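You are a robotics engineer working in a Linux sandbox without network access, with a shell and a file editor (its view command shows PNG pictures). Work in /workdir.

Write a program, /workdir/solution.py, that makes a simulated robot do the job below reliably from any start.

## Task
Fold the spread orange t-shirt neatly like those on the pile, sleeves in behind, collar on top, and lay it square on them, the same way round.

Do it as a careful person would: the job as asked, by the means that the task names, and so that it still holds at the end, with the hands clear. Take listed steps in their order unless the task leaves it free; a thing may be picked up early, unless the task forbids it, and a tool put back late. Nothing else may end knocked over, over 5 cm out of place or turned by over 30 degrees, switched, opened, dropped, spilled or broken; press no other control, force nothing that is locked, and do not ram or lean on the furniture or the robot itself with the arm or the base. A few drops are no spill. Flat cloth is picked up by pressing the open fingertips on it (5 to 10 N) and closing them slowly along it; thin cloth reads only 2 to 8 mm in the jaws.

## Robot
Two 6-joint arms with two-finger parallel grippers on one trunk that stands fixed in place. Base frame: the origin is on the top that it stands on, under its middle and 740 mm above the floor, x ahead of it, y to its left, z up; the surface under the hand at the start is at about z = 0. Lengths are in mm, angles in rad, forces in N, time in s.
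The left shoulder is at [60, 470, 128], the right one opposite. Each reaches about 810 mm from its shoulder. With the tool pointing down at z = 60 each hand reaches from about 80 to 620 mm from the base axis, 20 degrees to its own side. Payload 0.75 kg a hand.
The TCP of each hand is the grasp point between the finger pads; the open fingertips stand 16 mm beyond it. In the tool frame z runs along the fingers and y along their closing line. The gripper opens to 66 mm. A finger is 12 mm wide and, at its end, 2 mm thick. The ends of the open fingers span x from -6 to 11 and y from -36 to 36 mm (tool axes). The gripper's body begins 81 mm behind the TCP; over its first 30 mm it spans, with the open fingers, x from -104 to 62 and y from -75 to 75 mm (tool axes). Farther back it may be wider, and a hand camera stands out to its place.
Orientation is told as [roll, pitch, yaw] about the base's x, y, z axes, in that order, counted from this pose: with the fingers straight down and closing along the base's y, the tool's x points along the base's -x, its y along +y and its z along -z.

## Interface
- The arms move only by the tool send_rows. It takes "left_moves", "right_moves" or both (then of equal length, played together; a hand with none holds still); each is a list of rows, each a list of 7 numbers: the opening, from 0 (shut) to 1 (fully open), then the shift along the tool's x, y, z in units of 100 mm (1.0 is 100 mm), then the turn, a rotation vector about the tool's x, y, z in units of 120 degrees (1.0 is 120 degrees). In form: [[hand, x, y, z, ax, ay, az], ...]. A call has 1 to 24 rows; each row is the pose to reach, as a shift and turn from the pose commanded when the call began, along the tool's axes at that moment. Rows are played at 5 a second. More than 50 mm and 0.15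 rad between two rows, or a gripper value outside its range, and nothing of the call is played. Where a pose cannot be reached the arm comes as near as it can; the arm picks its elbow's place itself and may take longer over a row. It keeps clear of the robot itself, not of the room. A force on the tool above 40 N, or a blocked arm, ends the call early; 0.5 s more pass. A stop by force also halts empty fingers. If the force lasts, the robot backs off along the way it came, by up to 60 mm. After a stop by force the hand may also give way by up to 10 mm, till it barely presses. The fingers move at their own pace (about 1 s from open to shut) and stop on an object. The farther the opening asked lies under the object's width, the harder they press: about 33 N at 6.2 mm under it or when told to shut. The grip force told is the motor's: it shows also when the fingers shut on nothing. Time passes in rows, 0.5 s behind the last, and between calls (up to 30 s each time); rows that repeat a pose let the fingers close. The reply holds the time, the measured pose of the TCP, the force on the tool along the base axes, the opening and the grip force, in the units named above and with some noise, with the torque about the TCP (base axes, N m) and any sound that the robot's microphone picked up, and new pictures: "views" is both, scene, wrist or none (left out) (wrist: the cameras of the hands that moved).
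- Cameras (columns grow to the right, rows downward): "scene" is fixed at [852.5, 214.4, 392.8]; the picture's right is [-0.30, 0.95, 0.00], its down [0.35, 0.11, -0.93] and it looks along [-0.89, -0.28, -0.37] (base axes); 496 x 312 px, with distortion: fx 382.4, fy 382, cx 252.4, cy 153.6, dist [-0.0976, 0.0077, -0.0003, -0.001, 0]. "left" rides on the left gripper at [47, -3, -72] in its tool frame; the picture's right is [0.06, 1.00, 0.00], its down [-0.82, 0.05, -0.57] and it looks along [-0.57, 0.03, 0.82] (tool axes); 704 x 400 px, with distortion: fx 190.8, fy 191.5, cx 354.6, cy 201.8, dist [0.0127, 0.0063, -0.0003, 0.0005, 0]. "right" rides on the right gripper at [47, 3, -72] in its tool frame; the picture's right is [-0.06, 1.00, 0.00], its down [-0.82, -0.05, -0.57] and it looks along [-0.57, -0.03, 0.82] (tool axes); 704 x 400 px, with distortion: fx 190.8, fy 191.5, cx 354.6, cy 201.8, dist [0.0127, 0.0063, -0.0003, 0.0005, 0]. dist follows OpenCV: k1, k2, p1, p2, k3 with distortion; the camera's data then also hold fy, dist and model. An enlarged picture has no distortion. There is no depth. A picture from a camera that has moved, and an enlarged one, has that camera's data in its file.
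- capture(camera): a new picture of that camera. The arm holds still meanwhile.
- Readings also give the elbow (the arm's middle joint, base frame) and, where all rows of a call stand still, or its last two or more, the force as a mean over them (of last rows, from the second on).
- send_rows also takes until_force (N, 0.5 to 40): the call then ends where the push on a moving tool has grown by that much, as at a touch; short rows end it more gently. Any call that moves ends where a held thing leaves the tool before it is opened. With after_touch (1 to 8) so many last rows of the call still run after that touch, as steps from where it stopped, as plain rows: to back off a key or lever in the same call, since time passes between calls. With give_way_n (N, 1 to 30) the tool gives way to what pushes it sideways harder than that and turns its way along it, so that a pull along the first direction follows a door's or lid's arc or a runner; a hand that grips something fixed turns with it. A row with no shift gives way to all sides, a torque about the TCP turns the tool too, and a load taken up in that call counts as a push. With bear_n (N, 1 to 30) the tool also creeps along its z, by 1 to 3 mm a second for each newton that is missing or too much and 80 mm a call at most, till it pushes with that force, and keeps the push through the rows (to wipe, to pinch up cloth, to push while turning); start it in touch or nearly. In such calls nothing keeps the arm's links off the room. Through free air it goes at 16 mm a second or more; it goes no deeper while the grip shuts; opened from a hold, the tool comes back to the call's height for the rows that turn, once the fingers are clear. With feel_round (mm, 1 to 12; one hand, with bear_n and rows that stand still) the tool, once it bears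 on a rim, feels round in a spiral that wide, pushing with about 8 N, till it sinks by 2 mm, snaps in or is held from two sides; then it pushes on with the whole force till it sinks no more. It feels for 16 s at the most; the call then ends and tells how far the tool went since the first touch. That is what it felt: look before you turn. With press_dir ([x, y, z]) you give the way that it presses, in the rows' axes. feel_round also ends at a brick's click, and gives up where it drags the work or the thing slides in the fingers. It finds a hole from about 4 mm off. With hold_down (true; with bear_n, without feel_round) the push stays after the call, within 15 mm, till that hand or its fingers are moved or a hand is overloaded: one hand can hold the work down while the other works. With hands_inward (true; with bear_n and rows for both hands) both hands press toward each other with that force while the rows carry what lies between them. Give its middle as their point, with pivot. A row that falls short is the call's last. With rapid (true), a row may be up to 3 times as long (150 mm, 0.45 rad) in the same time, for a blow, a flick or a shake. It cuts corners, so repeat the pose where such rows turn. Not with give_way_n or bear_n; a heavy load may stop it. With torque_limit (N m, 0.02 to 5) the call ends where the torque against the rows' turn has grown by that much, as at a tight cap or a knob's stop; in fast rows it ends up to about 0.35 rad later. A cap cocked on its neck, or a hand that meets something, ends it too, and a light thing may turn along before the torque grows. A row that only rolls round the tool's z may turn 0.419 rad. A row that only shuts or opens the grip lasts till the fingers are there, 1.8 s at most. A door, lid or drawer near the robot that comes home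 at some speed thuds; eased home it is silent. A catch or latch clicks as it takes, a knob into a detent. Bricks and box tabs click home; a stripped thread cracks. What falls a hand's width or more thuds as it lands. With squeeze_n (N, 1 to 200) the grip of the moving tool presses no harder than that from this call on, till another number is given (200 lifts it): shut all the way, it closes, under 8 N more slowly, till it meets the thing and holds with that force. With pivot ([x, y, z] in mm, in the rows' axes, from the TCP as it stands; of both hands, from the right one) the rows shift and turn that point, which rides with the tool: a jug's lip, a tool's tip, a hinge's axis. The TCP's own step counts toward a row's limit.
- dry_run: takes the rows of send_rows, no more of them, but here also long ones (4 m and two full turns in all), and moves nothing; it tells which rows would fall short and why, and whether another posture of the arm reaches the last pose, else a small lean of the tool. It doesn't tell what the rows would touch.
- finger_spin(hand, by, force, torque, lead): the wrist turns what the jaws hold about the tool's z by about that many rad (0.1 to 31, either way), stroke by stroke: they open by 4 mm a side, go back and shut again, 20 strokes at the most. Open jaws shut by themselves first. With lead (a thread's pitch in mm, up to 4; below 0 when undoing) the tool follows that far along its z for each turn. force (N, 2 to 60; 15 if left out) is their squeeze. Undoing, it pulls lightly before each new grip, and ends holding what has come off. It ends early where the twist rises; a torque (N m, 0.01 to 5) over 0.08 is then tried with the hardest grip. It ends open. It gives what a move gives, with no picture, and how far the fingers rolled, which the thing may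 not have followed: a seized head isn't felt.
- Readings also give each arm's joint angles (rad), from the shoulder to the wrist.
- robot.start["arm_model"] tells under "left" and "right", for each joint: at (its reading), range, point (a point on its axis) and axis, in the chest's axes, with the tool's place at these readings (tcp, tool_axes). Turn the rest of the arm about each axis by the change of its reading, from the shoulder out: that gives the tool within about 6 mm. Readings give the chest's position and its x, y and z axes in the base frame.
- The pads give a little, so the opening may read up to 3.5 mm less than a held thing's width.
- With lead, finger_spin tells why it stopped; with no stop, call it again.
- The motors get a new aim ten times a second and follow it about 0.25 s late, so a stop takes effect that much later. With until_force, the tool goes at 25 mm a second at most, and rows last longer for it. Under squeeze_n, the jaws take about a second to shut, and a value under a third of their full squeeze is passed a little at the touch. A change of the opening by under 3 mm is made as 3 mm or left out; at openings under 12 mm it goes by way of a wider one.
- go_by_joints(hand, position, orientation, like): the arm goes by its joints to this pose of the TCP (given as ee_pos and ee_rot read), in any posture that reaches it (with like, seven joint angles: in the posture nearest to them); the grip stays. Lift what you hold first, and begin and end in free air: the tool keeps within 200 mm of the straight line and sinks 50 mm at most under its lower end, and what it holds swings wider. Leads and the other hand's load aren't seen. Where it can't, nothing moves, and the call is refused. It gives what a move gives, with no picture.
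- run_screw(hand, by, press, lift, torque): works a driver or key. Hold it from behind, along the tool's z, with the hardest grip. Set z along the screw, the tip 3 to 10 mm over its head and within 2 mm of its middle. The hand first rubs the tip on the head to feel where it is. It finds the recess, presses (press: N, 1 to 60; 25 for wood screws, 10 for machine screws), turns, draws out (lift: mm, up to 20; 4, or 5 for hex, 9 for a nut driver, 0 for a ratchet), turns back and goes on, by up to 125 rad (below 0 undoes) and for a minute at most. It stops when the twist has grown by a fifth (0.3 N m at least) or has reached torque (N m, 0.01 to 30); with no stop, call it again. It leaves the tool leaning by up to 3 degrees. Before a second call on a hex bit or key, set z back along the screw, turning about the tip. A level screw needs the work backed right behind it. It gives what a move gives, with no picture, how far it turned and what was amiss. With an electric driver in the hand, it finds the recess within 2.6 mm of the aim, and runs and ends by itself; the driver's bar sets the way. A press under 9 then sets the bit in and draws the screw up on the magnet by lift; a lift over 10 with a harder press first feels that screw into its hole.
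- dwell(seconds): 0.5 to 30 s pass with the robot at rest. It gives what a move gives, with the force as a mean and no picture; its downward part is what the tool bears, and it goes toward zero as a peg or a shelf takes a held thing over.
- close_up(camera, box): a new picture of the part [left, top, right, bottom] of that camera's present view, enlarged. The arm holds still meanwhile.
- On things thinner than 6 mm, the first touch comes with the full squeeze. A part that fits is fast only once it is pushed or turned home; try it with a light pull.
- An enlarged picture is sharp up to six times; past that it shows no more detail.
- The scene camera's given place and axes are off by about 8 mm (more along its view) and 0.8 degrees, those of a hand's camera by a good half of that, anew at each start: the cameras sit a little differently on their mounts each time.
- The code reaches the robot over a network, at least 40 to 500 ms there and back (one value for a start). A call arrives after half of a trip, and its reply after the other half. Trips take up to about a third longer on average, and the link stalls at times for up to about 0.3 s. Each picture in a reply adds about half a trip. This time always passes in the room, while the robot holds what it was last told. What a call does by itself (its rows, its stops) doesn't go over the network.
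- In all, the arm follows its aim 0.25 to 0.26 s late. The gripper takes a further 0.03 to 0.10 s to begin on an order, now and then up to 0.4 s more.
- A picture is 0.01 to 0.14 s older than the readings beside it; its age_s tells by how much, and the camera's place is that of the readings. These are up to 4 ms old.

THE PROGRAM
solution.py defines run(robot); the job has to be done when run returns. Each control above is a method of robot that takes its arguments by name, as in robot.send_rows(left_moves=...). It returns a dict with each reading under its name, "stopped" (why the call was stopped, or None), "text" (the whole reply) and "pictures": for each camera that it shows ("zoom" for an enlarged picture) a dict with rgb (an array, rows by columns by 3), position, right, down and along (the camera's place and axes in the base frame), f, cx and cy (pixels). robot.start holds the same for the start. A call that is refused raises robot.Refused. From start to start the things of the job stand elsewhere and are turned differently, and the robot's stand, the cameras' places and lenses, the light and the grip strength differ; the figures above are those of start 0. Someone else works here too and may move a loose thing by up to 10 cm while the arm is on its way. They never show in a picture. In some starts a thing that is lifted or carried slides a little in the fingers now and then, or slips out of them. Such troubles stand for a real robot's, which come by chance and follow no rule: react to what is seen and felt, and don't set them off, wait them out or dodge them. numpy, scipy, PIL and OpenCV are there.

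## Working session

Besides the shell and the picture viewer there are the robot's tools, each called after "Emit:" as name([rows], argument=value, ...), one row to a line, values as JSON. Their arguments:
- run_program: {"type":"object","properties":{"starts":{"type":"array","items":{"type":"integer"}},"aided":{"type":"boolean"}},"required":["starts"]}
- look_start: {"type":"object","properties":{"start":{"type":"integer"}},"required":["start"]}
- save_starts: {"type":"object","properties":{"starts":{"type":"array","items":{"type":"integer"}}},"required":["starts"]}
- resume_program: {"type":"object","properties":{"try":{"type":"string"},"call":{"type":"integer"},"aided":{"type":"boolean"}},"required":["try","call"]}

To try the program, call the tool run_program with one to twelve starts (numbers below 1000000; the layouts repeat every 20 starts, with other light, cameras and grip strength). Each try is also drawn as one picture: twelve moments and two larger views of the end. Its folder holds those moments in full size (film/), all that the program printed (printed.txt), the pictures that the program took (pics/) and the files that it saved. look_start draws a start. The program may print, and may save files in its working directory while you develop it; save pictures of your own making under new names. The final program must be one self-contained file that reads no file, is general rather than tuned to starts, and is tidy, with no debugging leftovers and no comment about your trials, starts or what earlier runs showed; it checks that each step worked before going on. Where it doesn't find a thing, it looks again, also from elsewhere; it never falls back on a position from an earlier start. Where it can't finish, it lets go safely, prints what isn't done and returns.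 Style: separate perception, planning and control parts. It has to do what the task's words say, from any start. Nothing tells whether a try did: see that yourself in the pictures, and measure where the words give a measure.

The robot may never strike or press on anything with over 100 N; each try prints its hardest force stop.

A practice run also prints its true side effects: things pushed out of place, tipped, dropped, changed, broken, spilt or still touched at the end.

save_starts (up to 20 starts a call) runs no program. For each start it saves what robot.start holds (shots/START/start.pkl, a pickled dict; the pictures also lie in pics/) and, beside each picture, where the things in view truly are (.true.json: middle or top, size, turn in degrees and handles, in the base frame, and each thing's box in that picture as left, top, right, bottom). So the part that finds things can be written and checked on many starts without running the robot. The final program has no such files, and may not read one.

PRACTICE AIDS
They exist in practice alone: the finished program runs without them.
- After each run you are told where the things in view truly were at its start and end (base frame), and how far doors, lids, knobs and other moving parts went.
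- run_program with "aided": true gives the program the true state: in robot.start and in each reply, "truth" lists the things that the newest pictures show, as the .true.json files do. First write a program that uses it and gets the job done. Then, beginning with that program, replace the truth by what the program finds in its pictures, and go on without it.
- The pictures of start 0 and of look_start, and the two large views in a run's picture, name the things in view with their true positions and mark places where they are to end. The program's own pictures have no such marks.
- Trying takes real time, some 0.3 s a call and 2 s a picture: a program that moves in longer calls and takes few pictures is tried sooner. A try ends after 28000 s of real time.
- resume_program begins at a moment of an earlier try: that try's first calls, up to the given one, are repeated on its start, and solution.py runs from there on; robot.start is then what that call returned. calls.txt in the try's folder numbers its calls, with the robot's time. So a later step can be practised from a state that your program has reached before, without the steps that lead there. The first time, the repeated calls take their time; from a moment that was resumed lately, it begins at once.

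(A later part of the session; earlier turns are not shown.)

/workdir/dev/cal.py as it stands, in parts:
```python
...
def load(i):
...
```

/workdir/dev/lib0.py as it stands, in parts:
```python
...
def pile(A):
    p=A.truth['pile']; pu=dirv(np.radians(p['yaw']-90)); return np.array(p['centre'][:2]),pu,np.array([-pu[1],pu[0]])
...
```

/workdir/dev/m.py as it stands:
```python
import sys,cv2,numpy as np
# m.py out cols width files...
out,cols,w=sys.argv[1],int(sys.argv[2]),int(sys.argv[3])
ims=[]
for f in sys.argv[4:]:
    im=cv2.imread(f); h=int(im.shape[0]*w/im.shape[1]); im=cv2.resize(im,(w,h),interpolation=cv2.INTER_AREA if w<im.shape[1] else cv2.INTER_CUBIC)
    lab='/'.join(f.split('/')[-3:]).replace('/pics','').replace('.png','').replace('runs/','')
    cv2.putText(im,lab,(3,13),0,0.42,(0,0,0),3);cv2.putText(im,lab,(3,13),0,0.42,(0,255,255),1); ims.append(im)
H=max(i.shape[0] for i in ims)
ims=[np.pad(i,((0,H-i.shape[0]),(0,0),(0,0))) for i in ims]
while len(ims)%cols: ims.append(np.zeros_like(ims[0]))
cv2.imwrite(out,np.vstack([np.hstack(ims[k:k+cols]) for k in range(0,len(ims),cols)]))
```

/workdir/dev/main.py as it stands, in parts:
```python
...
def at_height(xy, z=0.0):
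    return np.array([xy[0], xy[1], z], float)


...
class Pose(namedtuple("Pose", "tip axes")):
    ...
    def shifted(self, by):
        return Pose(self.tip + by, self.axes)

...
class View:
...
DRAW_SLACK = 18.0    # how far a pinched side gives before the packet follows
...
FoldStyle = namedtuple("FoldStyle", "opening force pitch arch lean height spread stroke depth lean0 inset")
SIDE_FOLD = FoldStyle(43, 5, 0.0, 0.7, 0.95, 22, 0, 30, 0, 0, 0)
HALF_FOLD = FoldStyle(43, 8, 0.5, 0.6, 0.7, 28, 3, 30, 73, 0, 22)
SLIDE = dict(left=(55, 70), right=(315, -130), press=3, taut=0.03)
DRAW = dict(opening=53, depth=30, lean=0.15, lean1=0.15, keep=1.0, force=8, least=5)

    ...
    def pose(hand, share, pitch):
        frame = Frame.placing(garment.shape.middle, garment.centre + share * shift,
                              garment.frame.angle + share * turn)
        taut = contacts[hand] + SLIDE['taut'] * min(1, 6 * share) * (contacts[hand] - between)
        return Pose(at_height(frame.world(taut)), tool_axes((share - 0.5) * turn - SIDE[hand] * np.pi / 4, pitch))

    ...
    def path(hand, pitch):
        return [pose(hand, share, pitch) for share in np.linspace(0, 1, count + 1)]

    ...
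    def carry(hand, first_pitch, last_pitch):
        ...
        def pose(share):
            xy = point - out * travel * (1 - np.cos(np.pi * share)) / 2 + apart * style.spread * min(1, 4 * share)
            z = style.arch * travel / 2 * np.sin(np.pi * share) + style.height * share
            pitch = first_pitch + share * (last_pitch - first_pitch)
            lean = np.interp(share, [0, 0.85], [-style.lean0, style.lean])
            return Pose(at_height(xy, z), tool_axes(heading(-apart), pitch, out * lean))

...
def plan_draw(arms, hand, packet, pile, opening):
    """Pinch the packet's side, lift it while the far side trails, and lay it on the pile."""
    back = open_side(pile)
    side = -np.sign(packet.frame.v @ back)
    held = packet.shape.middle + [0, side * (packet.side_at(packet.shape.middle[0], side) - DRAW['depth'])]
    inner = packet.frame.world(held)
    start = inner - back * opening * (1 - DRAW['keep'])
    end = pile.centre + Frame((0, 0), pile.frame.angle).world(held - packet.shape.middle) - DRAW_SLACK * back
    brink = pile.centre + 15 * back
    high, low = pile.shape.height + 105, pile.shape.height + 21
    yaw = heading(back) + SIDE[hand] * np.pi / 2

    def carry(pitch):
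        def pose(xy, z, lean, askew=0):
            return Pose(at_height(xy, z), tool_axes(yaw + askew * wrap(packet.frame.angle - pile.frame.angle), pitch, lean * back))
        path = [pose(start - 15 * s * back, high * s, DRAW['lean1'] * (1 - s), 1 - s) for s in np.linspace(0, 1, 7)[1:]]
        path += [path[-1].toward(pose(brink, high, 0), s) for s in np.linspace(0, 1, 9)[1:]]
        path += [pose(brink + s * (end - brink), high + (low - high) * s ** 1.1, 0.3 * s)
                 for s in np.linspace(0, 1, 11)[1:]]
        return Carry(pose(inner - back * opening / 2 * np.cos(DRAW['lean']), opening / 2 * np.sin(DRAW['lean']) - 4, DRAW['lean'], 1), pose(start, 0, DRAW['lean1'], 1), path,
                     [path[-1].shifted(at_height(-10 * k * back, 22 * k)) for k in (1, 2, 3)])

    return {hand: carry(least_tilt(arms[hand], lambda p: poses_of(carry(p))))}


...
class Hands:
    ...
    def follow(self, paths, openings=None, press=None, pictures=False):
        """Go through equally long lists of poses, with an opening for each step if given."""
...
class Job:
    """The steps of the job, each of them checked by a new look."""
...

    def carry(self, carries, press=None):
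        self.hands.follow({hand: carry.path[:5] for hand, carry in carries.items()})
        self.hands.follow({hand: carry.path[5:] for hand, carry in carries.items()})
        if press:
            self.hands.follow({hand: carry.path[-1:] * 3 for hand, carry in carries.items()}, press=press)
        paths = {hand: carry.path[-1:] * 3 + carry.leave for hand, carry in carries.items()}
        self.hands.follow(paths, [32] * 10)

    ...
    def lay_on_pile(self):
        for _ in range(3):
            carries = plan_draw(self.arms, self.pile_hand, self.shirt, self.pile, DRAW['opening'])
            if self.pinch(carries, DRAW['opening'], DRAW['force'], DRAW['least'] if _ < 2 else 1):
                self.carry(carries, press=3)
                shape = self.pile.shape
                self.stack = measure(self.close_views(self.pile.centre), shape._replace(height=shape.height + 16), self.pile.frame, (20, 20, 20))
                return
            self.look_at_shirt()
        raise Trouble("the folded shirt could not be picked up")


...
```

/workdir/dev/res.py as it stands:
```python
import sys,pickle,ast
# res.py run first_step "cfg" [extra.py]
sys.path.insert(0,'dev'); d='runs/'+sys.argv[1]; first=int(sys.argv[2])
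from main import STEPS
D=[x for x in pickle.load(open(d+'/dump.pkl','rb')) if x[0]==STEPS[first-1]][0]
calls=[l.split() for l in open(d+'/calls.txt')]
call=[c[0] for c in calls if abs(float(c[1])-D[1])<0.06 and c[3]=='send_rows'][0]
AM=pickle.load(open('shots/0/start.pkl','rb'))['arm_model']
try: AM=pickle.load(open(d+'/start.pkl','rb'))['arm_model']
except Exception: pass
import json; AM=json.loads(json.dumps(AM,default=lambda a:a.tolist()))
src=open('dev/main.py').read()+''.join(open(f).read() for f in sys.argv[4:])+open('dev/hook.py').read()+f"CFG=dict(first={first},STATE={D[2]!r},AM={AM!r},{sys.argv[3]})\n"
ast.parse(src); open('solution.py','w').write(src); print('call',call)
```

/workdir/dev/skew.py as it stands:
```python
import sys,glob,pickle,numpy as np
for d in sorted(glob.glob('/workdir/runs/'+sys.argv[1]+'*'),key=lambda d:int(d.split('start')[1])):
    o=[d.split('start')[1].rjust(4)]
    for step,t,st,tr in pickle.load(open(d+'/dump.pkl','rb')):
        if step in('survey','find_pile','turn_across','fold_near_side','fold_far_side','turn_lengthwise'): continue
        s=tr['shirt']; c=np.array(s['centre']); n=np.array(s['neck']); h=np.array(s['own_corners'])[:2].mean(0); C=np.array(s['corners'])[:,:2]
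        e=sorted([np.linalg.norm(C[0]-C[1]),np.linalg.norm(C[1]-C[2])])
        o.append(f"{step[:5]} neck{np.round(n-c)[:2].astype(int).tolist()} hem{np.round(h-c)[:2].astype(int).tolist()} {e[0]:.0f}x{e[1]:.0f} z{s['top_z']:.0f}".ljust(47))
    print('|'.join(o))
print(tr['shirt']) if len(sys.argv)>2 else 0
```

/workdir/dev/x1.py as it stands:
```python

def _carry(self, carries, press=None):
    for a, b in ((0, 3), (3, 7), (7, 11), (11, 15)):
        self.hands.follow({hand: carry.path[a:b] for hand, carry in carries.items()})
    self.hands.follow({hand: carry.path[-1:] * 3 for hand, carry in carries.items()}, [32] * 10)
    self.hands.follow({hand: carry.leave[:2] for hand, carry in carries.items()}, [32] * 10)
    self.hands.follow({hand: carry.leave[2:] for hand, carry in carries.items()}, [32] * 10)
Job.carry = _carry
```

View /tmp/a.png

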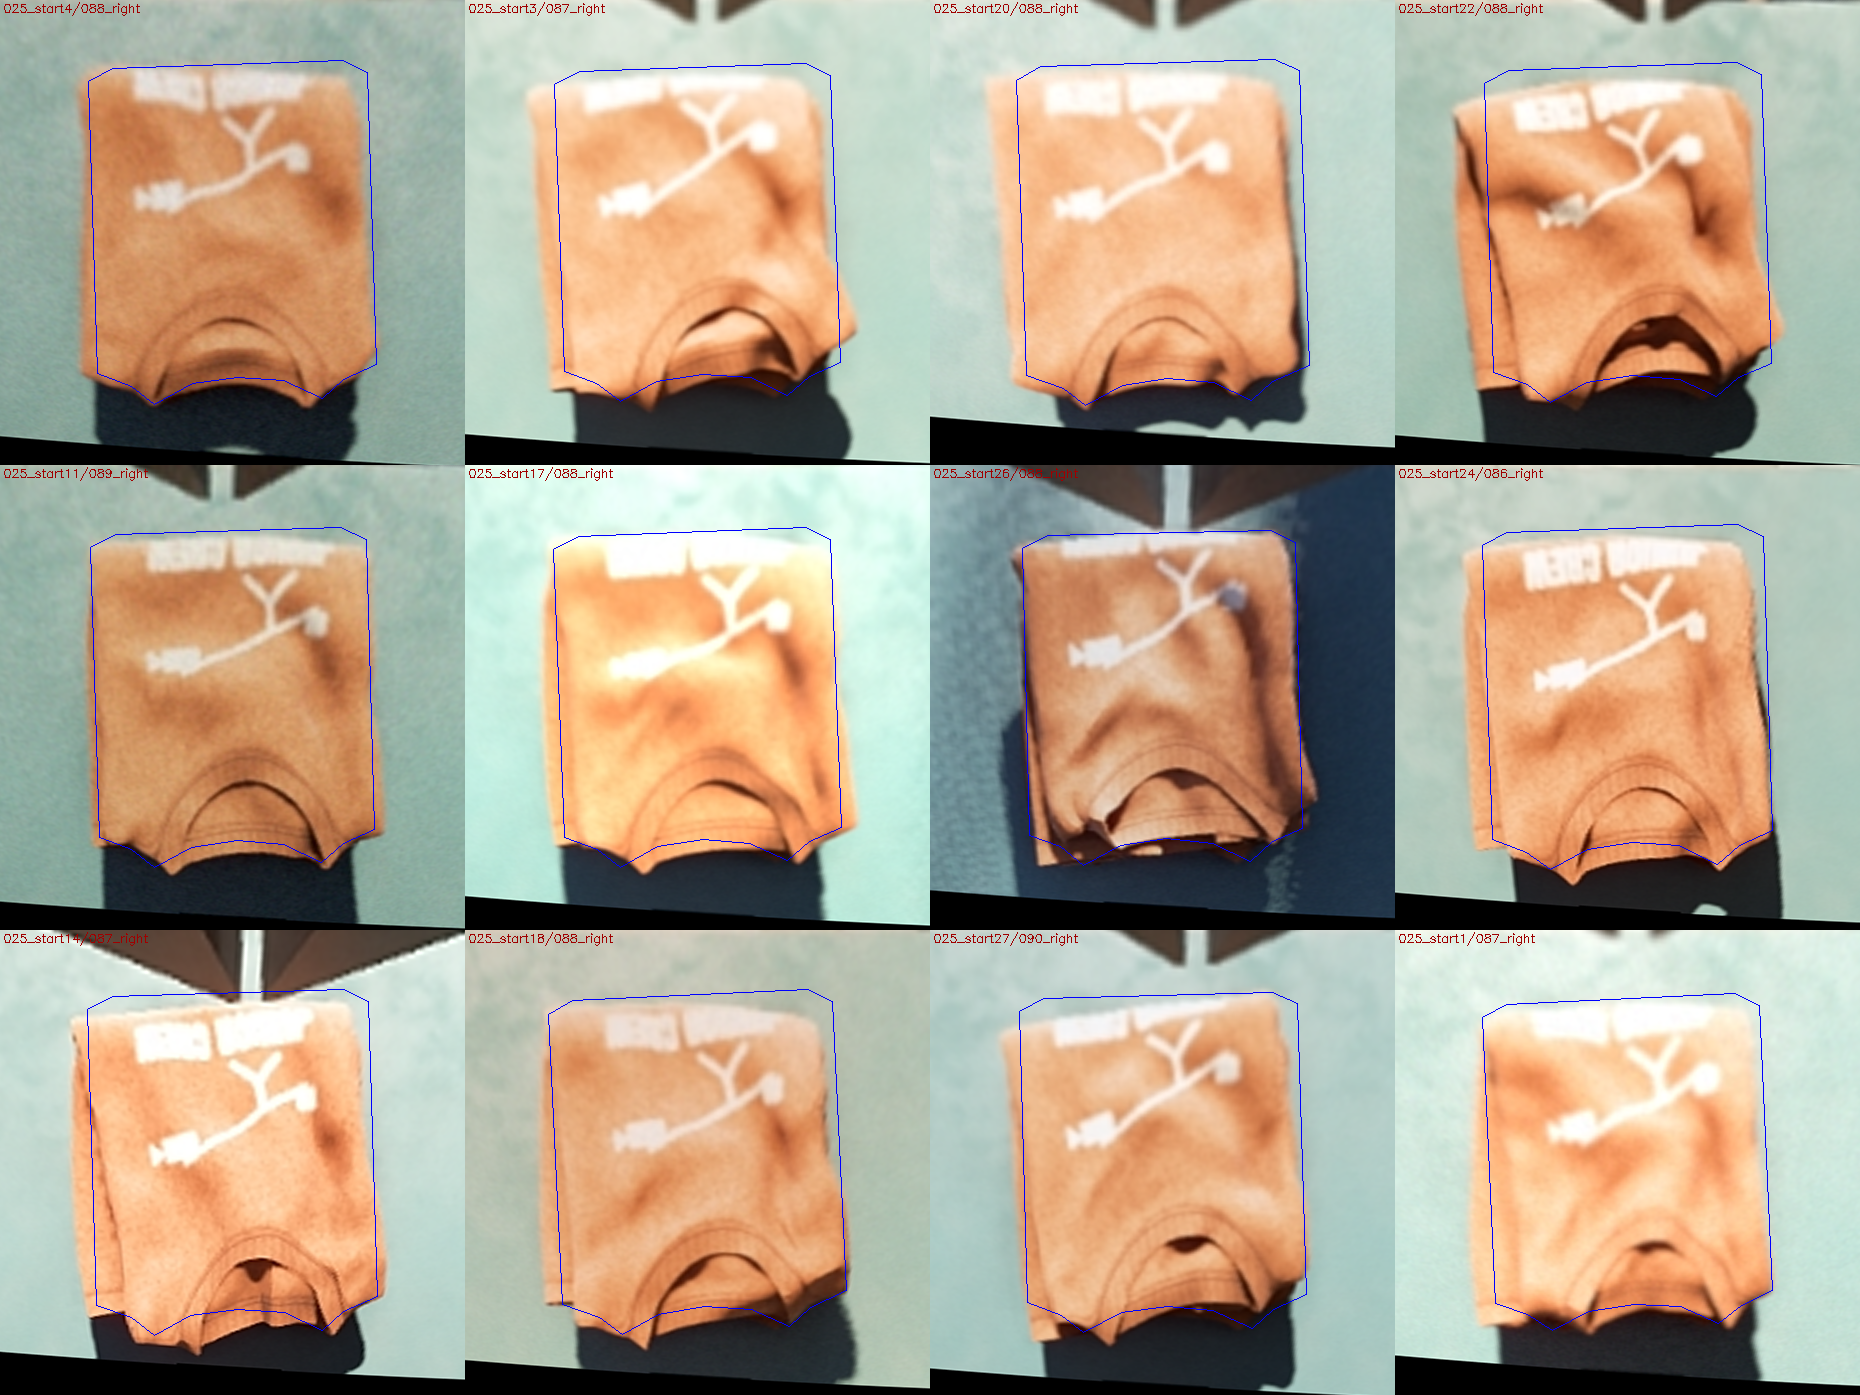

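View /workdir/runs/025_start11/film.png

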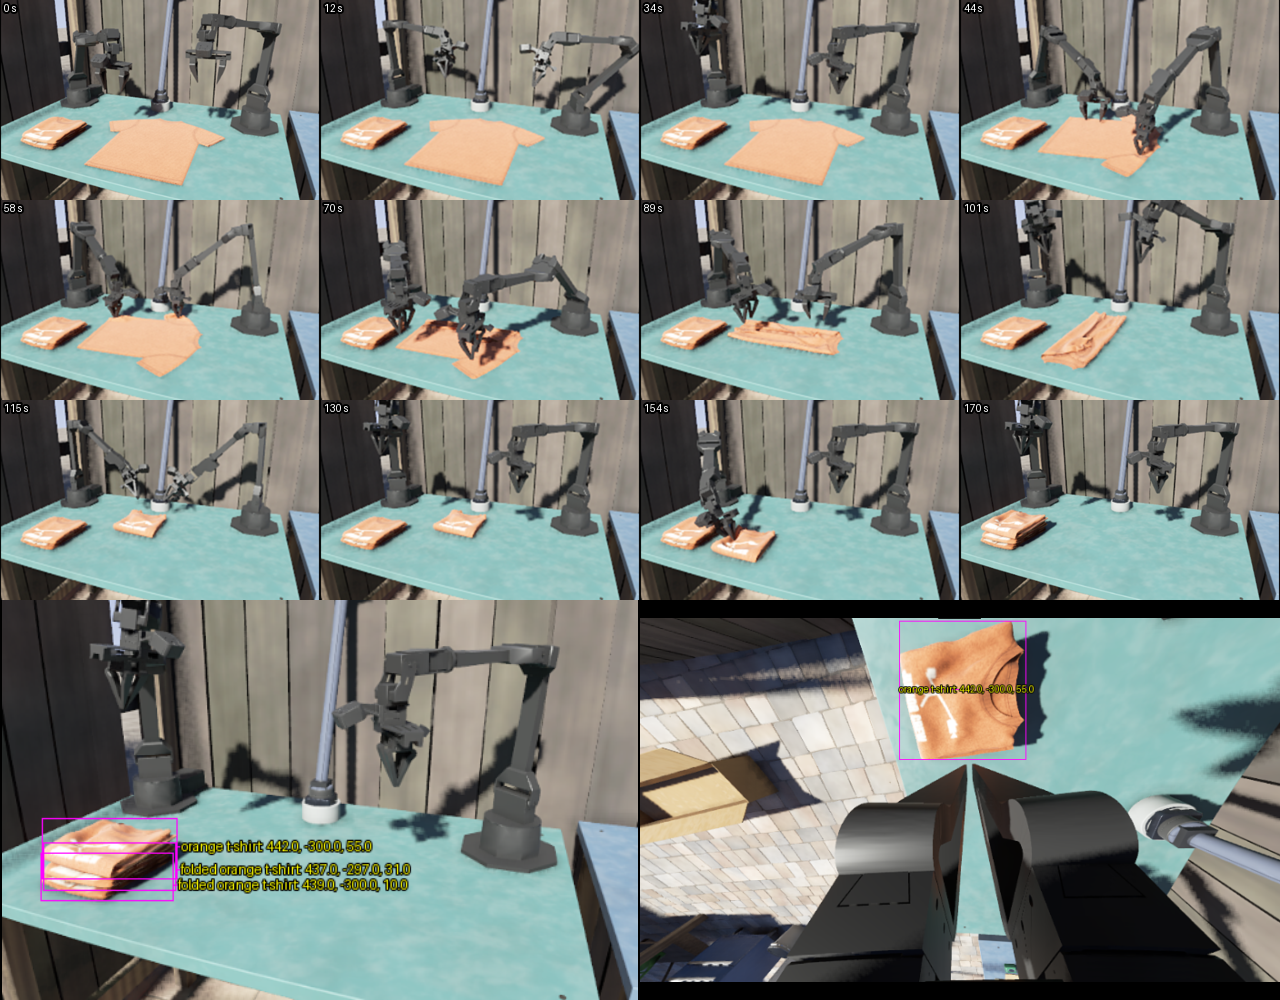

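```bash
cd /workdir; python3 - <<'E'
s=open('dev/main.py').read()
s=s.replace("HALF_FOLD = FoldStyle(43, 8, 0.5, 0.6, 0.7, 28, 3, 30, 73, 0, 22)","HALF_FOLD = FoldStyle(54, 8, 0.5, 0.6, 0.7, 28, 3, 30, 48, 0.1, 22)")
s=s.replace("depth=30, lean=0.15, lean1=0.15, keep=1.0","depth=35, lean=0.2, lean1=0.45, keep=0.8")
open('dev/main.py','w').write(s)
open('dev/x1.py','w').write('''
def _carry(self, carries, press=None):
    n = len(next(iter(carries.values())).path)
    for a, b in ((0, 3), (3, 6), (6, 14), (14, 19), (19, n)):
        self.hands.follow({hand: carry.path[a:b] for hand, carry in carries.items()})
    if press:
        self.hands.follow({hand: carry.path[-1:] * 3 for hand, carry in carries.items()}, press=press)
    self.hands.follow({hand: carry.path[-1:] * 3 for hand, carry in carries.items()}, [32] * 10)
    self.hands.follow({hand: carry.leave for hand, carry in carries.items()}, [32] * 10)
Job.carry = _carry
''')
E
python3 dev/res.py 025_start14 8 "film=125,off=np.array([0,50])" dev/x1.py
```

```text
call 55
```

Emit:
resume_program(try="025_start14", call=55, aided=true)

```text
start 14: the program ran to its end; ended at 190 s after 28 calls; force stops 0; side effects: none; picture: runs/026_start14/film.png
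truly, at the start (base frame, mm): orange t-shirt middle [367.0, 160.0, 2.0], its own corners (two of the hem, then the upper outer ends) [[615.0, 300.0, 2.0], [579.0, -31.0, 2.0], [225.0, -79.0, 3.0], [281.0, 423.0, 3.0]], the middle of its top edge [165.0, 182.0, 2.0], 100% lying open; folded orange t-shirt middle [437.0, -297.0, 31.0], turned 91.0 degrees; folded orange t-shirt middle [439.0, -300.0, 10.0], turned 89.0 degrees
truly, at the end (base frame, mm): orange t-shirt middle [439.0, -301.0, 54.0], its own corners (two of the hem, then the upper outer ends) [[353.0, -333.0, 58.0], [347.0, -261.0, 50.0], [421.0, -336.0, 56.0], [439.0, -317.0, 47.0]], the middle of its top edge [332.0, -321.0, 43.0], 28% lying open; folded orange t-shirt middle [437.0, -297.0, 31.0], turned 91.0 degrees; folded orange t-shirt middle [439.0, -300.0, 10.0], turned 89.0 degrees
```

```bash
cd /workdir; grep -A30 "== lay" runs/026_start14/log.txt | grep -E "^  [0-9]" | cut -c1-130; python3 dev/m.py /tmp/a.png 3 600 $(ls runs/026_start14/pics/*zoom.png | tail -12)
```

```text
  158.6 r 14 - [438.1, -133.4, 71.3] err [-2.4, 1.0, -5.2] F [0.4, 0.6, 0.8] gap 52.5 
  160.3 r 4 - [438.1, -133.4, 3.3] err [-2.4, -0.1, 3.1] F [-4.3, -4.2, 17.1] gap 52.9 
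  163.7 r 13 P [437.6, -118.0, 2.0] err [2.1, 0.3, 5.0] F [2.4, 0.0, 7.8] gap 6.3 
  165.6 r 3 - [437.9, -125.5, 66.9] err [-1.0, -1.5, -4.7] F [0.3, -0.1, -2.0] gap 5.2 
  167.0 r 3 - [438.1, -133.0, 133.9] err [-0.4, 0.2, 1.9] F [-3.7, -2.4, -1.5] gap 5.2 
  169.4 r 8 - [436.2, -284.8, 133.9] err [0.1, -0.0, 0.0] F [4.1, 2.1, 1.0] gap 5.2 
  171.2 r 5 - [437.6, -331.3, 94.7] err [-1.0, 2.3, 1.5] F [2.7, 0.0, 0.0] gap 5.2 
  173.0 r 5 - [439.0, -377.8, 49.9] err [-0.5, 6.1, 3.7] F [1.1, 1.5, 4.0] gap 5.5 
  174.4 r 3 P [439.0, -377.8, 49.9] err [-0.7, 5.7, 3.0] F [0.4, 1.5, 5.0] gap 5.5 
  181.4 r 3 - [439.0, -377.8, 49.9] err [-0.5, 6.5, 2.9] F [0.3, 0.8, 0.4] gap 32.6 
  182.8 r 3 - [439.9, -407.7, 115.9] err [-1.0, -2.1, -2.5] F [0.0, 0.0, -1.4] gap 32.6 
  185.4 r 9 - [373.1, -299.8, 384.6] err [0.5, -0.5, -1.0] F [-2.9, -1.6, -3.2] gap 2.6 
  185.4 l 9 - [300.0, 250.0, 200.0] err [0.4, 1.0, -0.9] F [0.2, 0.0, 1.4] gap 3.7 
  189.2 r 15 - [406.4, -251.9, 328.7] err [0.3, -0.5, -1.1] F [-4.0, -3.1, -3.4] gap 2.6 
```

View /tmp/a.png

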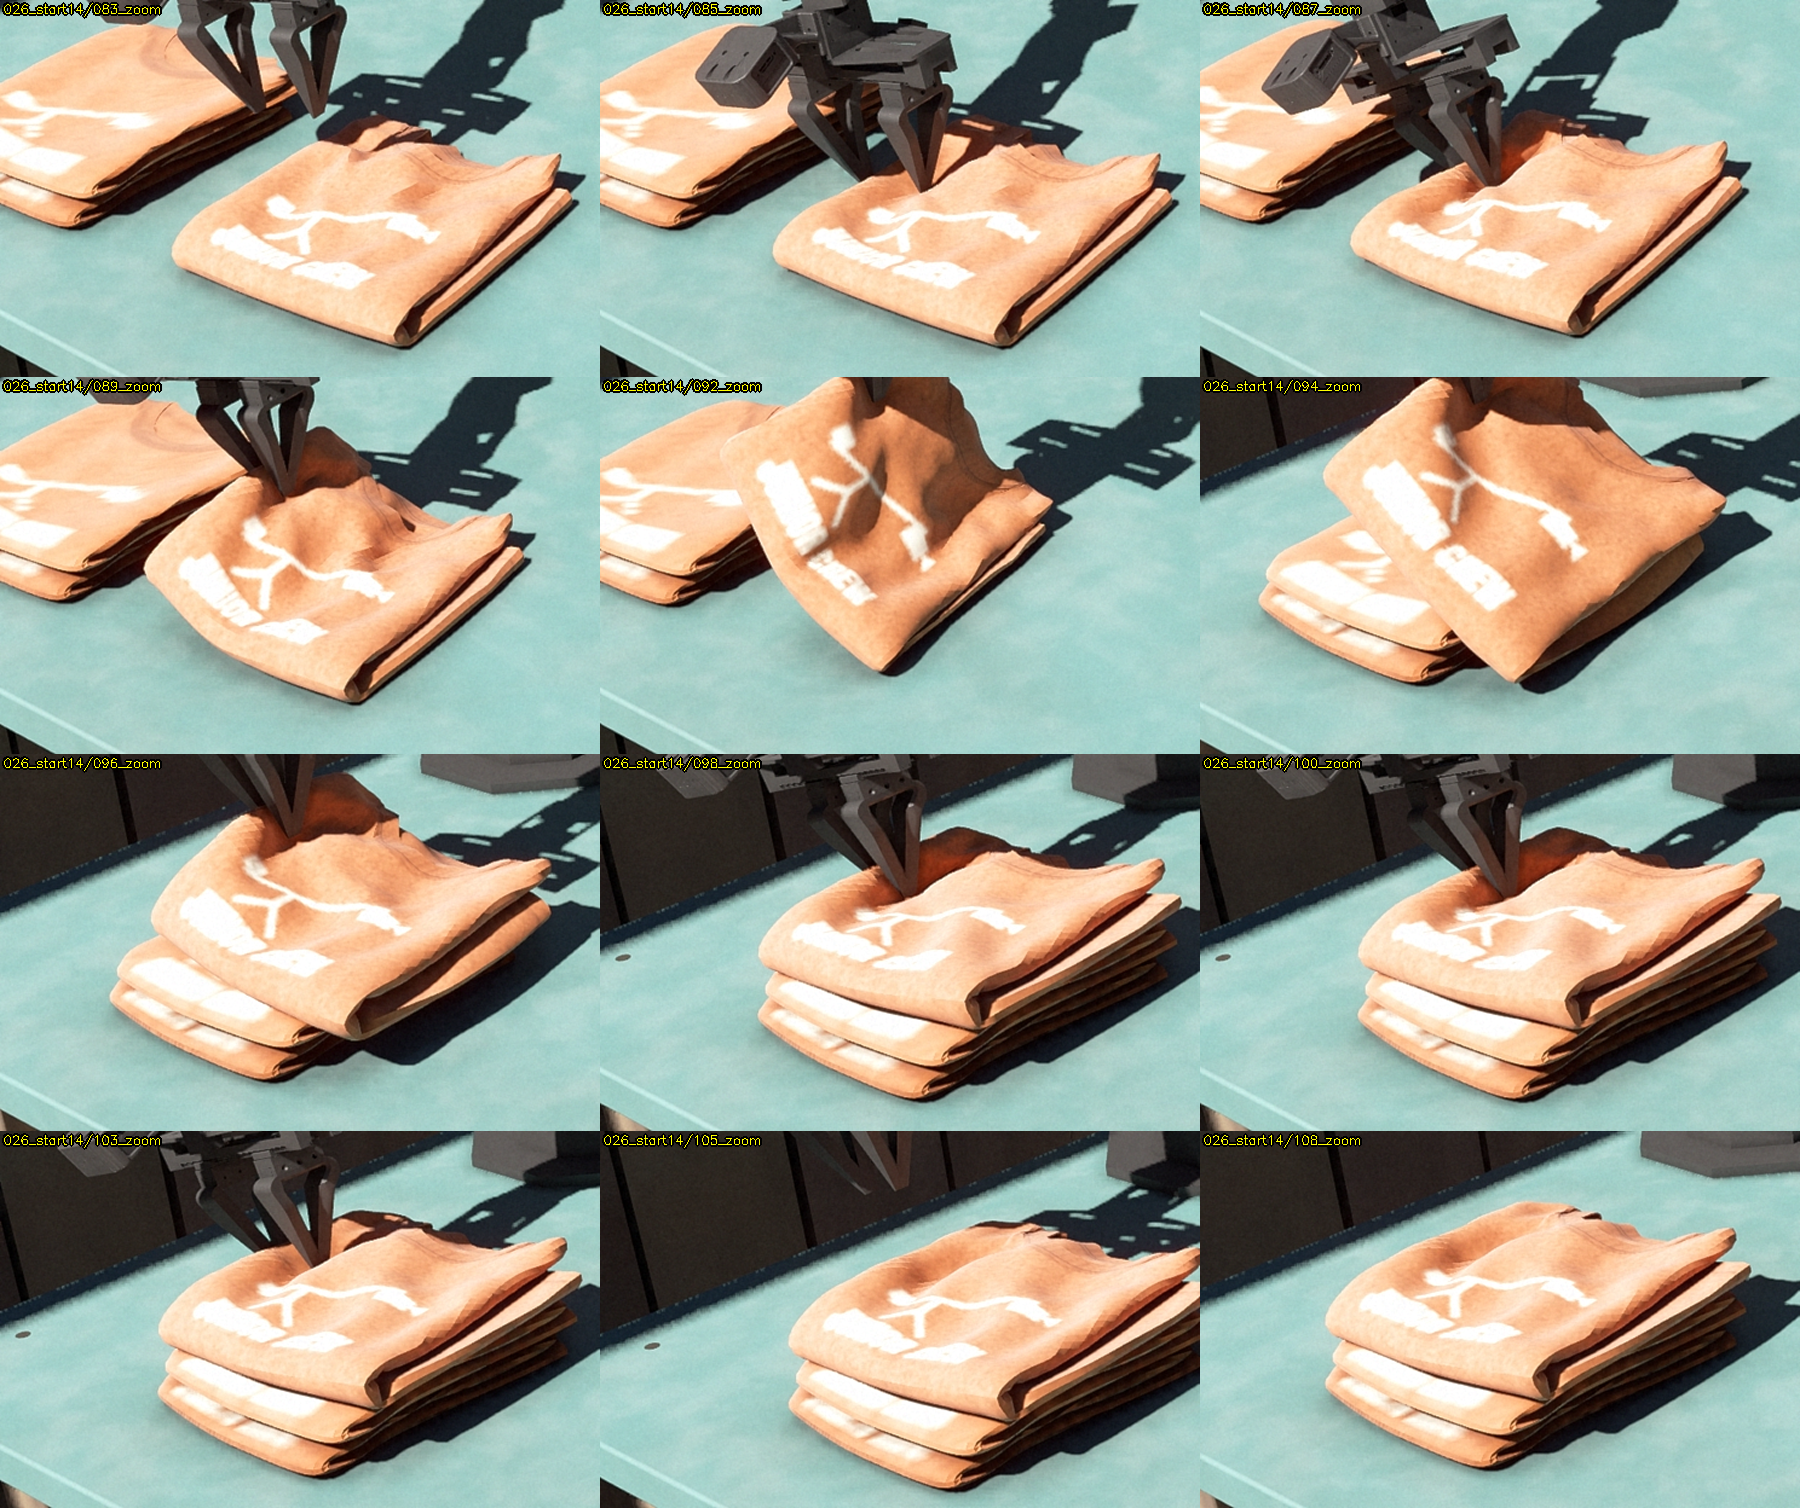

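```bash
cd /workdir; python3 - <<'E'
s=open('dev/main.py').read()
s=s.replace("force=8, least=5)","force=8, least=5, mid=0.7, end=1.0, high=105, low=24, slack=12, press=0, back=15, release=24)")
s=s.replace("- DRAW_SLACK * back","- DRAW['slack'] * back")
s=s.replace("pile.shape.height + 105, pile.shape.height + 21","pile.shape.height + DRAW['high'], pile.shape.height + DRAW['low']")
s=s.replace("pose(start - 15 * s * back, high * s, DRAW['lean1'] * (1 - s), 1 - s)","pose(start - DRAW['back'] * s * s * back, high * s, DRAW['lean1'] * (1 - s) + DRAW['mid'] * s, 1 - s)")
s=s.replace("pose(brink, high, 0)","pose(brink, high, DRAW['mid'])").replace("s ** 1.1, 0.3 * s)","s ** 1.1, DRAW['mid'] * (1 - s) + DRAW['end'] * s)")
s=s.replace("[path[-1].shifted(at_height(-10 * k * back, 22 * k)) for k in (1, 2, 3)]","[path[-1].shifted(at_height(-away * back, up)) for away, up in ((15, 5), (32, 12), (50, 25), (60, 60))]")
s=s.replace("self.carry(carries, press=3)","self.carry(carries, DRAW['press'], DRAW['release'])").replace("def carry(self, carries, press=None):","def carry(self, carries, press=None, release=32):").replace("[32] * 10","[release] * 10")
open('dev/main.py','w').write(s)
s=open('dev/x1.py').read().replace("press=None","press=None, release=32").replace("[32]","[release]"); open('dev/x1.py','w').write(s)
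E
grep -h "^measure" runs/025_start14/log.txt | head -1
python3 dev/res.py 025_start14 8 "film=125,off=np.array([0,50]),SET=dict(DRAW=dict(low=12,high=95))" dev/x1.py
```

```text
measure c [ 444.1 -299.5] neck [ 534.2 -297.4] a -178.7 WLH [174.  211.2  43.9] misfit 16.9 ext [-18. -96.] [209.  95.] cpu 0.2
call 55
```

Emit:
resume_program(try="025_start14", call=55, aided=true)

```text
start 14: the program ran to its end; ended at 183 s after 26 calls; force stops 0; side effects: none; picture: runs/027_start14/film.png
truly, at the start (base frame, mm): orange t-shirt middle [367.0, 160.0, 2.0], its own corners (two of the hem, then the upper outer ends) [[615.0, 300.0, 2.0], [579.0, -31.0, 2.0], [225.0, -79.0, 3.0], [281.0, 423.0, 3.0]], the middle of its top edge [165.0, 182.0, 2.0], 100% lying open; folded orange t-shirt middle [437.0, -297.0, 31.0], turned 91.0 degrees; folded orange t-shirt middle [439.0, -300.0, 10.0], turned 89.0 degrees
truly, at the end (base frame, mm): orange t-shirt middle [438.0, -285.0, 54.0], its own corners (two of the hem, then the upper outer ends) [[350.0, -311.0, 56.0], [345.0, -242.0, 51.0], [419.0, -323.0, 54.0], [435.0, -296.0, 47.0]], the middle of its top edge [330.0, -305.0, 48.0], 27% lying open; folded orange t-shirt middle [437.0, -298.0, 31.0], turned 91.0 degrees; folded orange t-shirt middle [439.0, -301.0, 10.0], turned 88.0 degrees
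```

```bash
cd /workdir; grep -A30 "== lay" runs/027_start14/log.txt | grep -E "^  [0-9]" | cut -c1-130|head -11; python3 dev/skew.py 027; python3 dev/m.py /tmp/a.png 3 500 $(ls runs/027_start14/pics/*zoom.png | tail -9)
```

```text
  158.7 r 14 - [438.2, -133.4, 71.3] err [-1.8, 1.1, -4.7] F [0.5, 0.6, 0.8] gap 52.5 
  160.4 r 4 - [438.2, -133.4, 2.8] err [-1.1, 0.2, 3.6] F [-3.8, -4.1, 17.1] gap 52.9 
  163.8 r 13 P [437.7, -118.0, 1.6] err [3.3, 0.3, 5.9] F [1.9, 0.1, 8.0] gap 5.2 
  165.2 r 3 - [437.8, -121.8, 61.9] err [-3.3, 0.1, -4.3] F [3.3, 1.9, -0.9] gap 5.2 
  166.6 r 3 - [438.2, -133.0, 123.9] err [-2.6, -1.1, -1.7] F [2.3, 2.2, -1.0] gap 5.2 
  169.0 r 8 - [436.2, -284.8, 123.9] err [-1.2, 1.6, 1.3] F [3.9, 0.9, -0.1] gap 5.2 
  170.8 r 5 - [437.5, -328.3, 85.2] err [-1.2, 2.9, 2.3] F [-0.3, -0.7, 0.8] gap 5.2 
  172.6 r 5 - [438.8, -371.7, 40.9] err [-2.0, 11.4, 7.6] F [-1.1, 4.1, 8.3] gap 5.5 
  174.0 r 3 - [438.8, -371.7, 40.9] err [0.6, 3.0, 7.2] F [-1.8, 0.6, 10.8] gap 22.2 
  175.6 r 4 - [440.7, -431.7, 100.9] err [0.6, -1.6, -1.8] F [-0.1, 1.1, -1.4] gap 23.7 
  178.3 r 10 - [373.1, -299.8, 384.6] err [0.5, 2.1, -2.2] F [-2.7, -1.9, -3.6] gap 3.0 
  14|lay_o neck[-108, -20] hem[-90, 8] 185x193 z76  
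```

View /tmp/a.png

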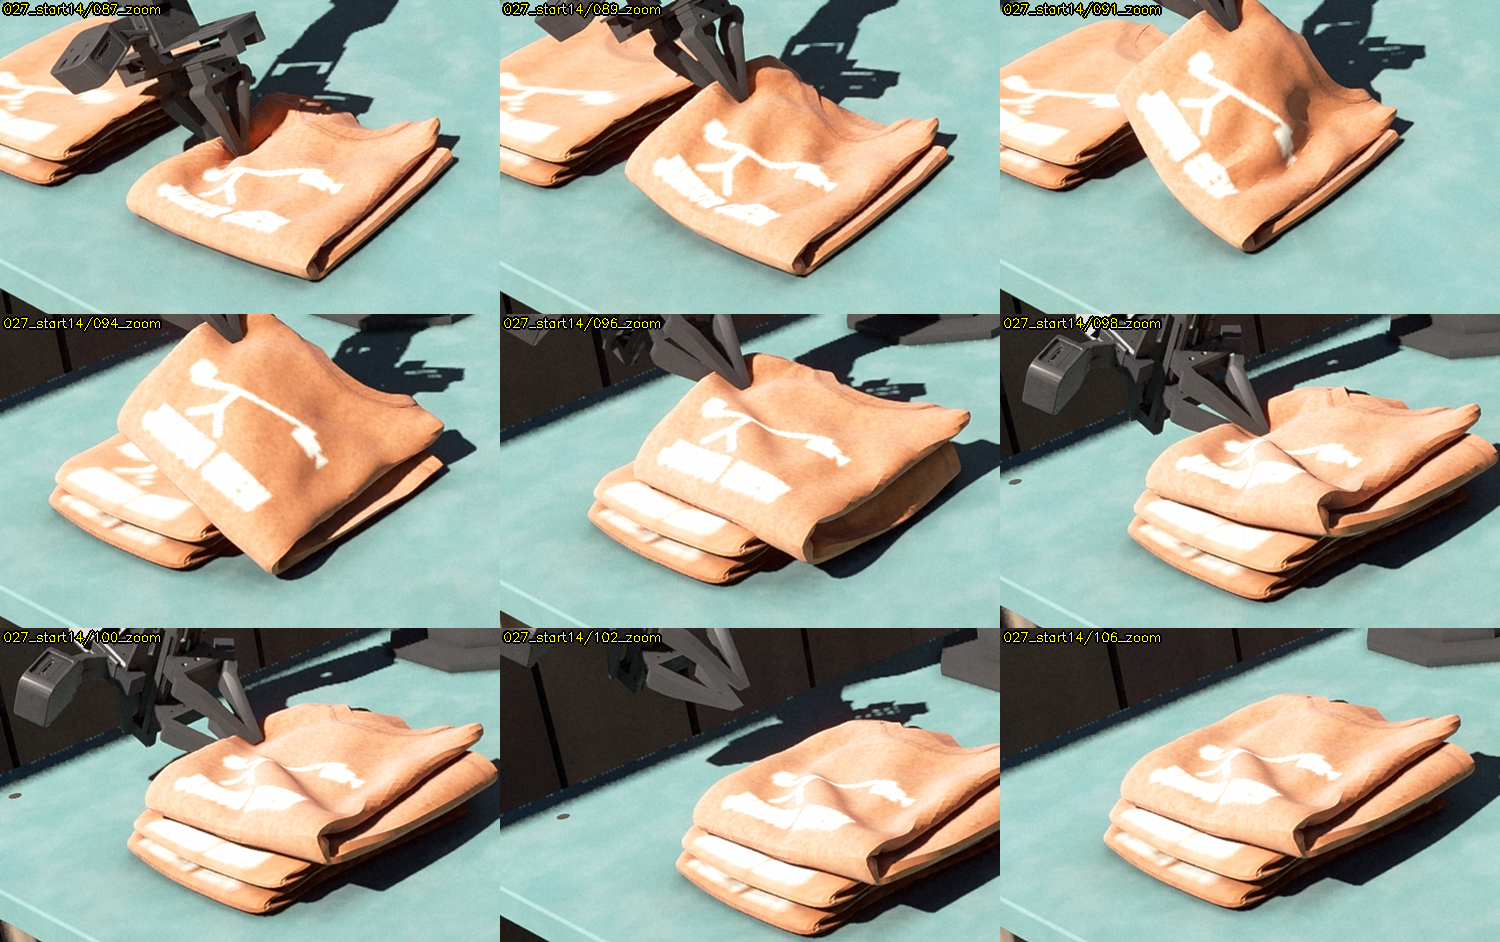

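```bash
cd /workdir; python3 dev/res.py 025_start14 8 "film=125,off=np.array([0,50]),SET=dict(DRAW=dict(low=24,high=50,mid=0.8,end=0.9,slack=22,back=25))" dev/x1.py
```

```text
call 55
```

Emit:
resume_program(try="025_start14", call=55, aided=true)

```text
start 14: the program ran to its end; ended at 183 s after 26 calls; force stops 0; side effects: none; picture: runs/028_start14/film.png
truly, at the start (base frame, mm): orange t-shirt middle [367.0, 160.0, 2.0], its own corners (two of the hem, then the upper outer ends) [[615.0, 300.0, 2.0], [579.0, -31.0, 2.0], [225.0, -79.0, 3.0], [281.0, 423.0, 3.0]], the middle of its top edge [165.0, 182.0, 2.0], 100% lying open; folded orange t-shirt middle [437.0, -297.0, 31.0], turned 91.0 degrees; folded orange t-shirt middle [439.0, -300.0, 10.0], turned 89.0 degrees
truly, at the end (base frame, mm): orange t-shirt middle [434.0, -302.0, 57.0], its own corners (two of the hem, then the upper outer ends) [[351.0, -336.0, 55.0], [342.0, -268.0, 50.0], [417.0, -341.0, 56.0], [434.0, -316.0, 46.0]], the middle of its top edge [334.0, -329.0, 44.0], 26% lying open; folded orange t-shirt middle [437.0, -297.0, 31.0], turned 91.0 degrees; folded orange t-shirt middle [439.0, -300.0, 10.0], turned 89.0 degrees
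```

```bash
cd /workdir; python3 dev/skew.py 028; python3 dev/m.py /tmp/a.png 3 500 $(ls runs/028_start14/pics/*zoom.png | tail -9)
```

```text
  14|lay_o neck[-100, -27] hem[-88, 0] 176x183 z87  
```

View /tmp/a.png

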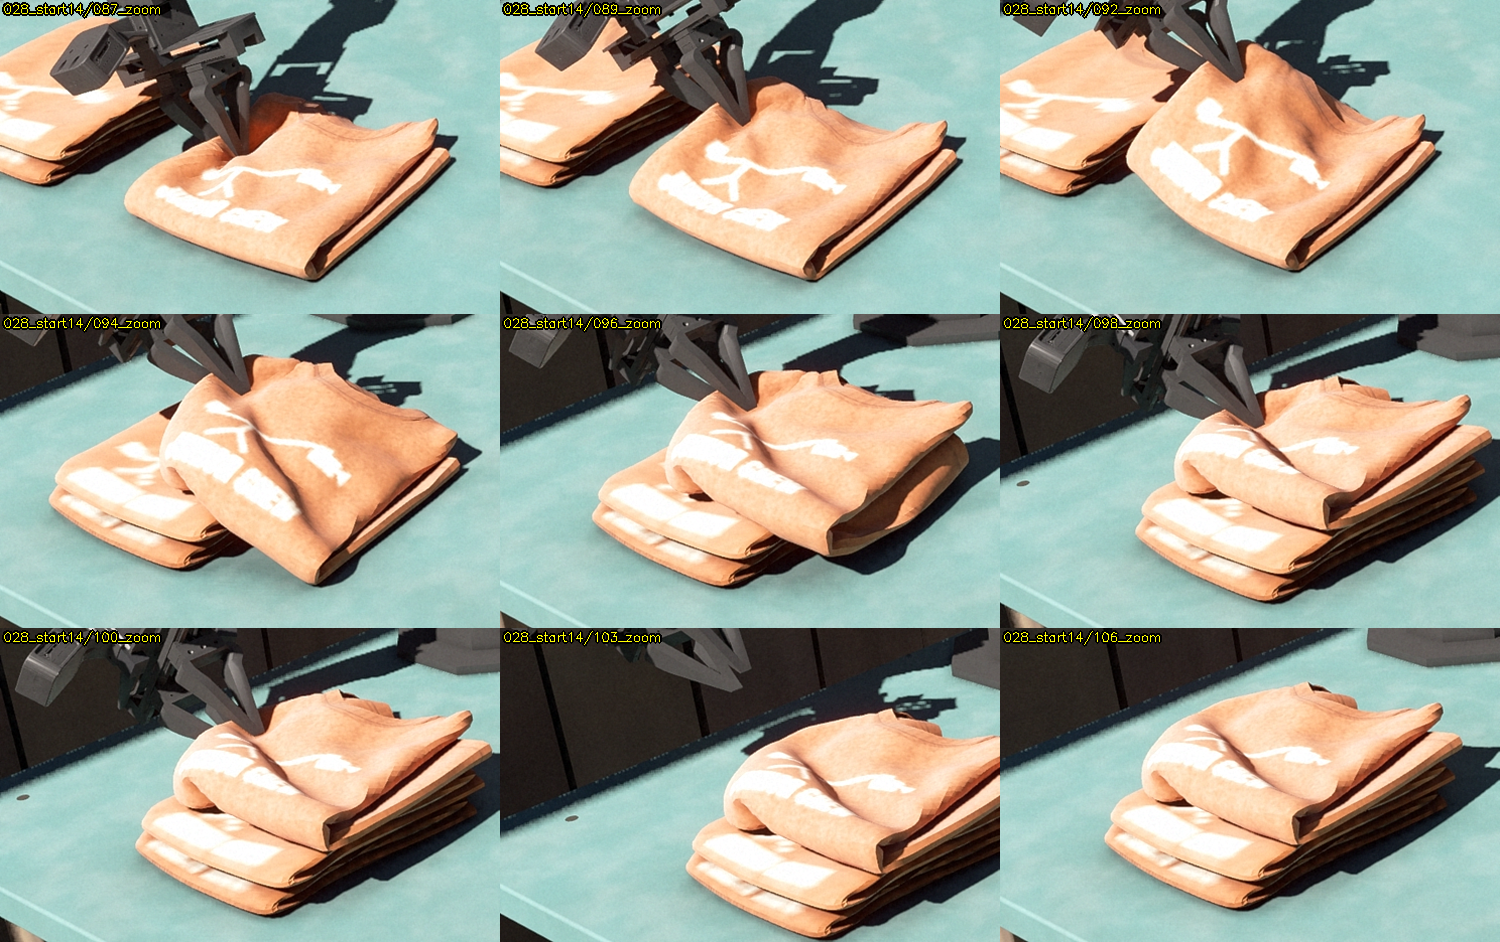

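```bash
cd /workdir; cat > dev/skew.py <<'E'
import sys,glob,pickle,numpy as np
for d in sorted(glob.glob('/workdir/runs/'+sys.argv[1]+'*'),key=lambda d:int(d.split('start')[1])):
    o=[d.split('start')[1].rjust(4)]
    for step,t,st,tr in pickle.load(open(d+'/dump.pkl','rb')):
        if step in('survey','find_pile','turn_across','fold_near_side','fold_far_side','turn_lengthwise'): continue
        s=tr['shirt']; c=np.array(s['centre'])[:2]; n=np.array(s['neck'])[:2]-c; h=np.array(s['own_corners'])[:2,:2]-c; C=np.array(s['corners'])[:,:2]-c
        q=lambda a,b:C[np.argmax(C@[a,b])]
        r=q(1,1)-q(1,-1); a=np.arctan2(-r[0],r[1]); I=lambda v:' '.join(str(int(round(x))) for x in np.ravel(v))
        o.append(f"neck {I(n)} hem {I(h[:,0].mean())} y {I(h[:,1])} near {I([q(-1,-1)[1],q(-1,1)[1]])} far {I([q(1,-1)[1],q(1,1)[1]])} a{np.degrees(a):.0f} z{s['top_z']:.0f}".ljust(63))
    print('|'.join(o))
E
python3 dev/skew.py 025; python3 dev/skew.py 02[678]
```

```text
   1|neck -104 -2 hem -97 y -18 29 near -85 89 far -84 83 a3 z39    |neck -101 -8 hem -98 y -22 27 near -89 84 far -80 85 a5 z38    |neck -99 -17 hem -102 y -26 46 near -92 99 far -78 88 a4 z85   
   3|neck -102 -6 hem -94 y -20 27 near -86 84 far -82 96 a2 z43    |neck -102 -12 hem -94 y -24 22 near -90 80 far -76 101 a5 z40  |neck -100 -23 hem -98 y -28 35 near -111 91 far -75 103 a1 z84 
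   4|neck -105 -5 hem -93 y -28 12 near -94 83 far -80 85 a3 z45    |neck -104 -5 hem -92 y -27 13 near -93 83 far -79 85 a4 z44    |neck -103 -5 hem -94 y -33 22 near -90 96 far -79 85 a0 z81    
  11|neck -109 -3 hem -92 y -28 21 near -86 86 far -85 92 a-1 z38   |neck -109 -6 hem -92 y -29 19 near -86 83 far -82 95 a1 z35    |neck -106 -10 hem -96 y -33 40 near -95 95 far -85 93 a-3 z80  
  14|neck -107 -5 hem -90 y -25 37 near -93 90 far -80 98 a4 z37    |neck -108 -5 hem -90 y -23 38 near -91 90 far -80 98 a3 z34    |neck -104 -24 hem -90 y -33 41 near -101 93 far -74 103 a5 z79 
  17|neck -108 -8 hem -94 y -24 38 near -93 89 far -82 97 a1 z40    |neck -107 -10 hem -95 y -24 37 near -91 87 far -81 98 a2 z35   |neck -104 -13 hem -94 y -33 44 near -98 96 far -81 98 a-3 z88  
  18|neck -106 -6 hem -94 y -25 36 near -91 90 far -81 96 a3 z34    |neck -106 -4 hem -94 y -23 38 near -87 92 far -83 94 a2 z34    |neck -105 -14 hem -93 y -30 46 near -101 100 far -79 96 a-3 z90
  20|neck -100 -9 hem -92 y -29 16 near -99 85 far -85 102 a2 z40   |neck -101 -6 hem -90 y -25 18 near -94 86 far -88 100 a1 z35   |neck -106 -13 hem -90 y -31 18 near -97 81 far -86 101 a-2 z80 
  22|neck -93 5 hem -91 y -19 28 near -85 82 far -78 96 a6 z45      |neck -93 3 hem -92 y -19 27 near -86 78 far -76 99 a7 z40      |neck -94 -19 hem -95 y -28 42 near -111 93 far -65 107 a5 z85  
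  24|neck -112 -5 hem -94 y -26 35 near -89 93 far -82 95 a3 z39    |neck -112 -9 hem -94 y -28 32 near -90 90 far -79 98 a5 z34    |neck -109 -17 hem -93 y -35 39 near -92 97 far -76 102 a2 z85  
  26|neck -98 -8 hem -106 y -22 13 near -91 80 far -82 92 a2 z39    |neck -98 -9 hem -106 y -23 12 near -92 79 far -80 94 a4 z38    |neck -98 -19 hem -107 y -36 12 near -97 81 far -74 100 a5 z84  
  27|neck -104 -5 hem -103 y -26 25 near -91 86 far -80 97 a3 z43   |neck -101 -7 hem -106 y -24 24 near -90 85 far -81 97 a3 z41   |neck -99 -18 hem -108 y -34 27 near -96 81 far -71 103 a6 z80  
  14|neck -100 -27 hem -88 y -34 34 near -86 90 far -59 105 a2 z87  
  14|neck -108 -20 hem -90 y -26 43 near -101 92 far -72 103 a6 z76 
  14|neck -107 -20 hem -89 y -32 40 near -103 92 far -73 104 a5 z80 
```

```bash
cd /workdir; python3 - <<'E'
s=open('dev/main.py').read()
s=s.replace("brink = pile.centre + 15 * back","brink = pile.centre + DRAW['brink'] * back").replace("back=15,","back=15, brink=15,")
s=s.replace("DRAW['mid'] * (1 - s) + DRAW['end'] * s)","DRAW['mid'] * (1 - s * s) + DRAW['end'] * s * s)")
open('dev/main.py','w').write(s)
E
python3 dev/res.py 025_start14 8 "film=135,off=np.array([0,50]),SET=dict(DRAW=dict(low=26,high=150,mid=0.25,end=0.8,slack=20,back=50,brink=45))" dev/x1.py
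```

```text
call 55
```

Emit:
resume_program(try="025_start14", call=55, aided=true)

```text
start 14: the program ran to its end; ended at 183 s after 24 calls; force stops 0; side effects: none; picture: runs/029_start14/film.png
truly, at the start (base frame, mm): orange t-shirt middle [367.0, 160.0, 2.0], its own corners (two of the hem, then the upper outer ends) [[615.0, 300.0, 2.0], [579.0, -31.0, 2.0], [225.0, -79.0, 3.0], [281.0, 423.0, 3.0]], the middle of its top edge [165.0, 182.0, 2.0], 100% lying open; folded orange t-shirt middle [437.0, -297.0, 31.0], turned 91.0 degrees; folded orange t-shirt middle [439.0, -300.0, 10.0], turned 89.0 degrees
truly, at the end (base frame, mm): orange t-shirt middle [437.0, -301.0, 56.0], its own corners (two of the hem, then the upper outer ends) [[354.0, -334.0, 57.0], [342.0, -177.0, 57.0], [420.0, -341.0, 55.0], [437.0, -318.0, 47.0]], the middle of its top edge [338.0, -321.0, 44.0], 28% lying open; folded orange t-shirt middle [437.0, -297.0, 31.0], turned 91.0 degrees; folded orange t-shirt middle [439.0, -300.0, 10.0], turned 89.0 degrees
```

```bash
cd /workdir; python3 dev/skew.py 029; python3 dev/m.py /tmp/a.png 4 420 $(ls runs/029_start14/pics/*zoom.png | tail -8)
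```

```text
  14|neck -99 -20 hem -89 y -33 124 near -98 124 far -74 103 a4 z79 
```

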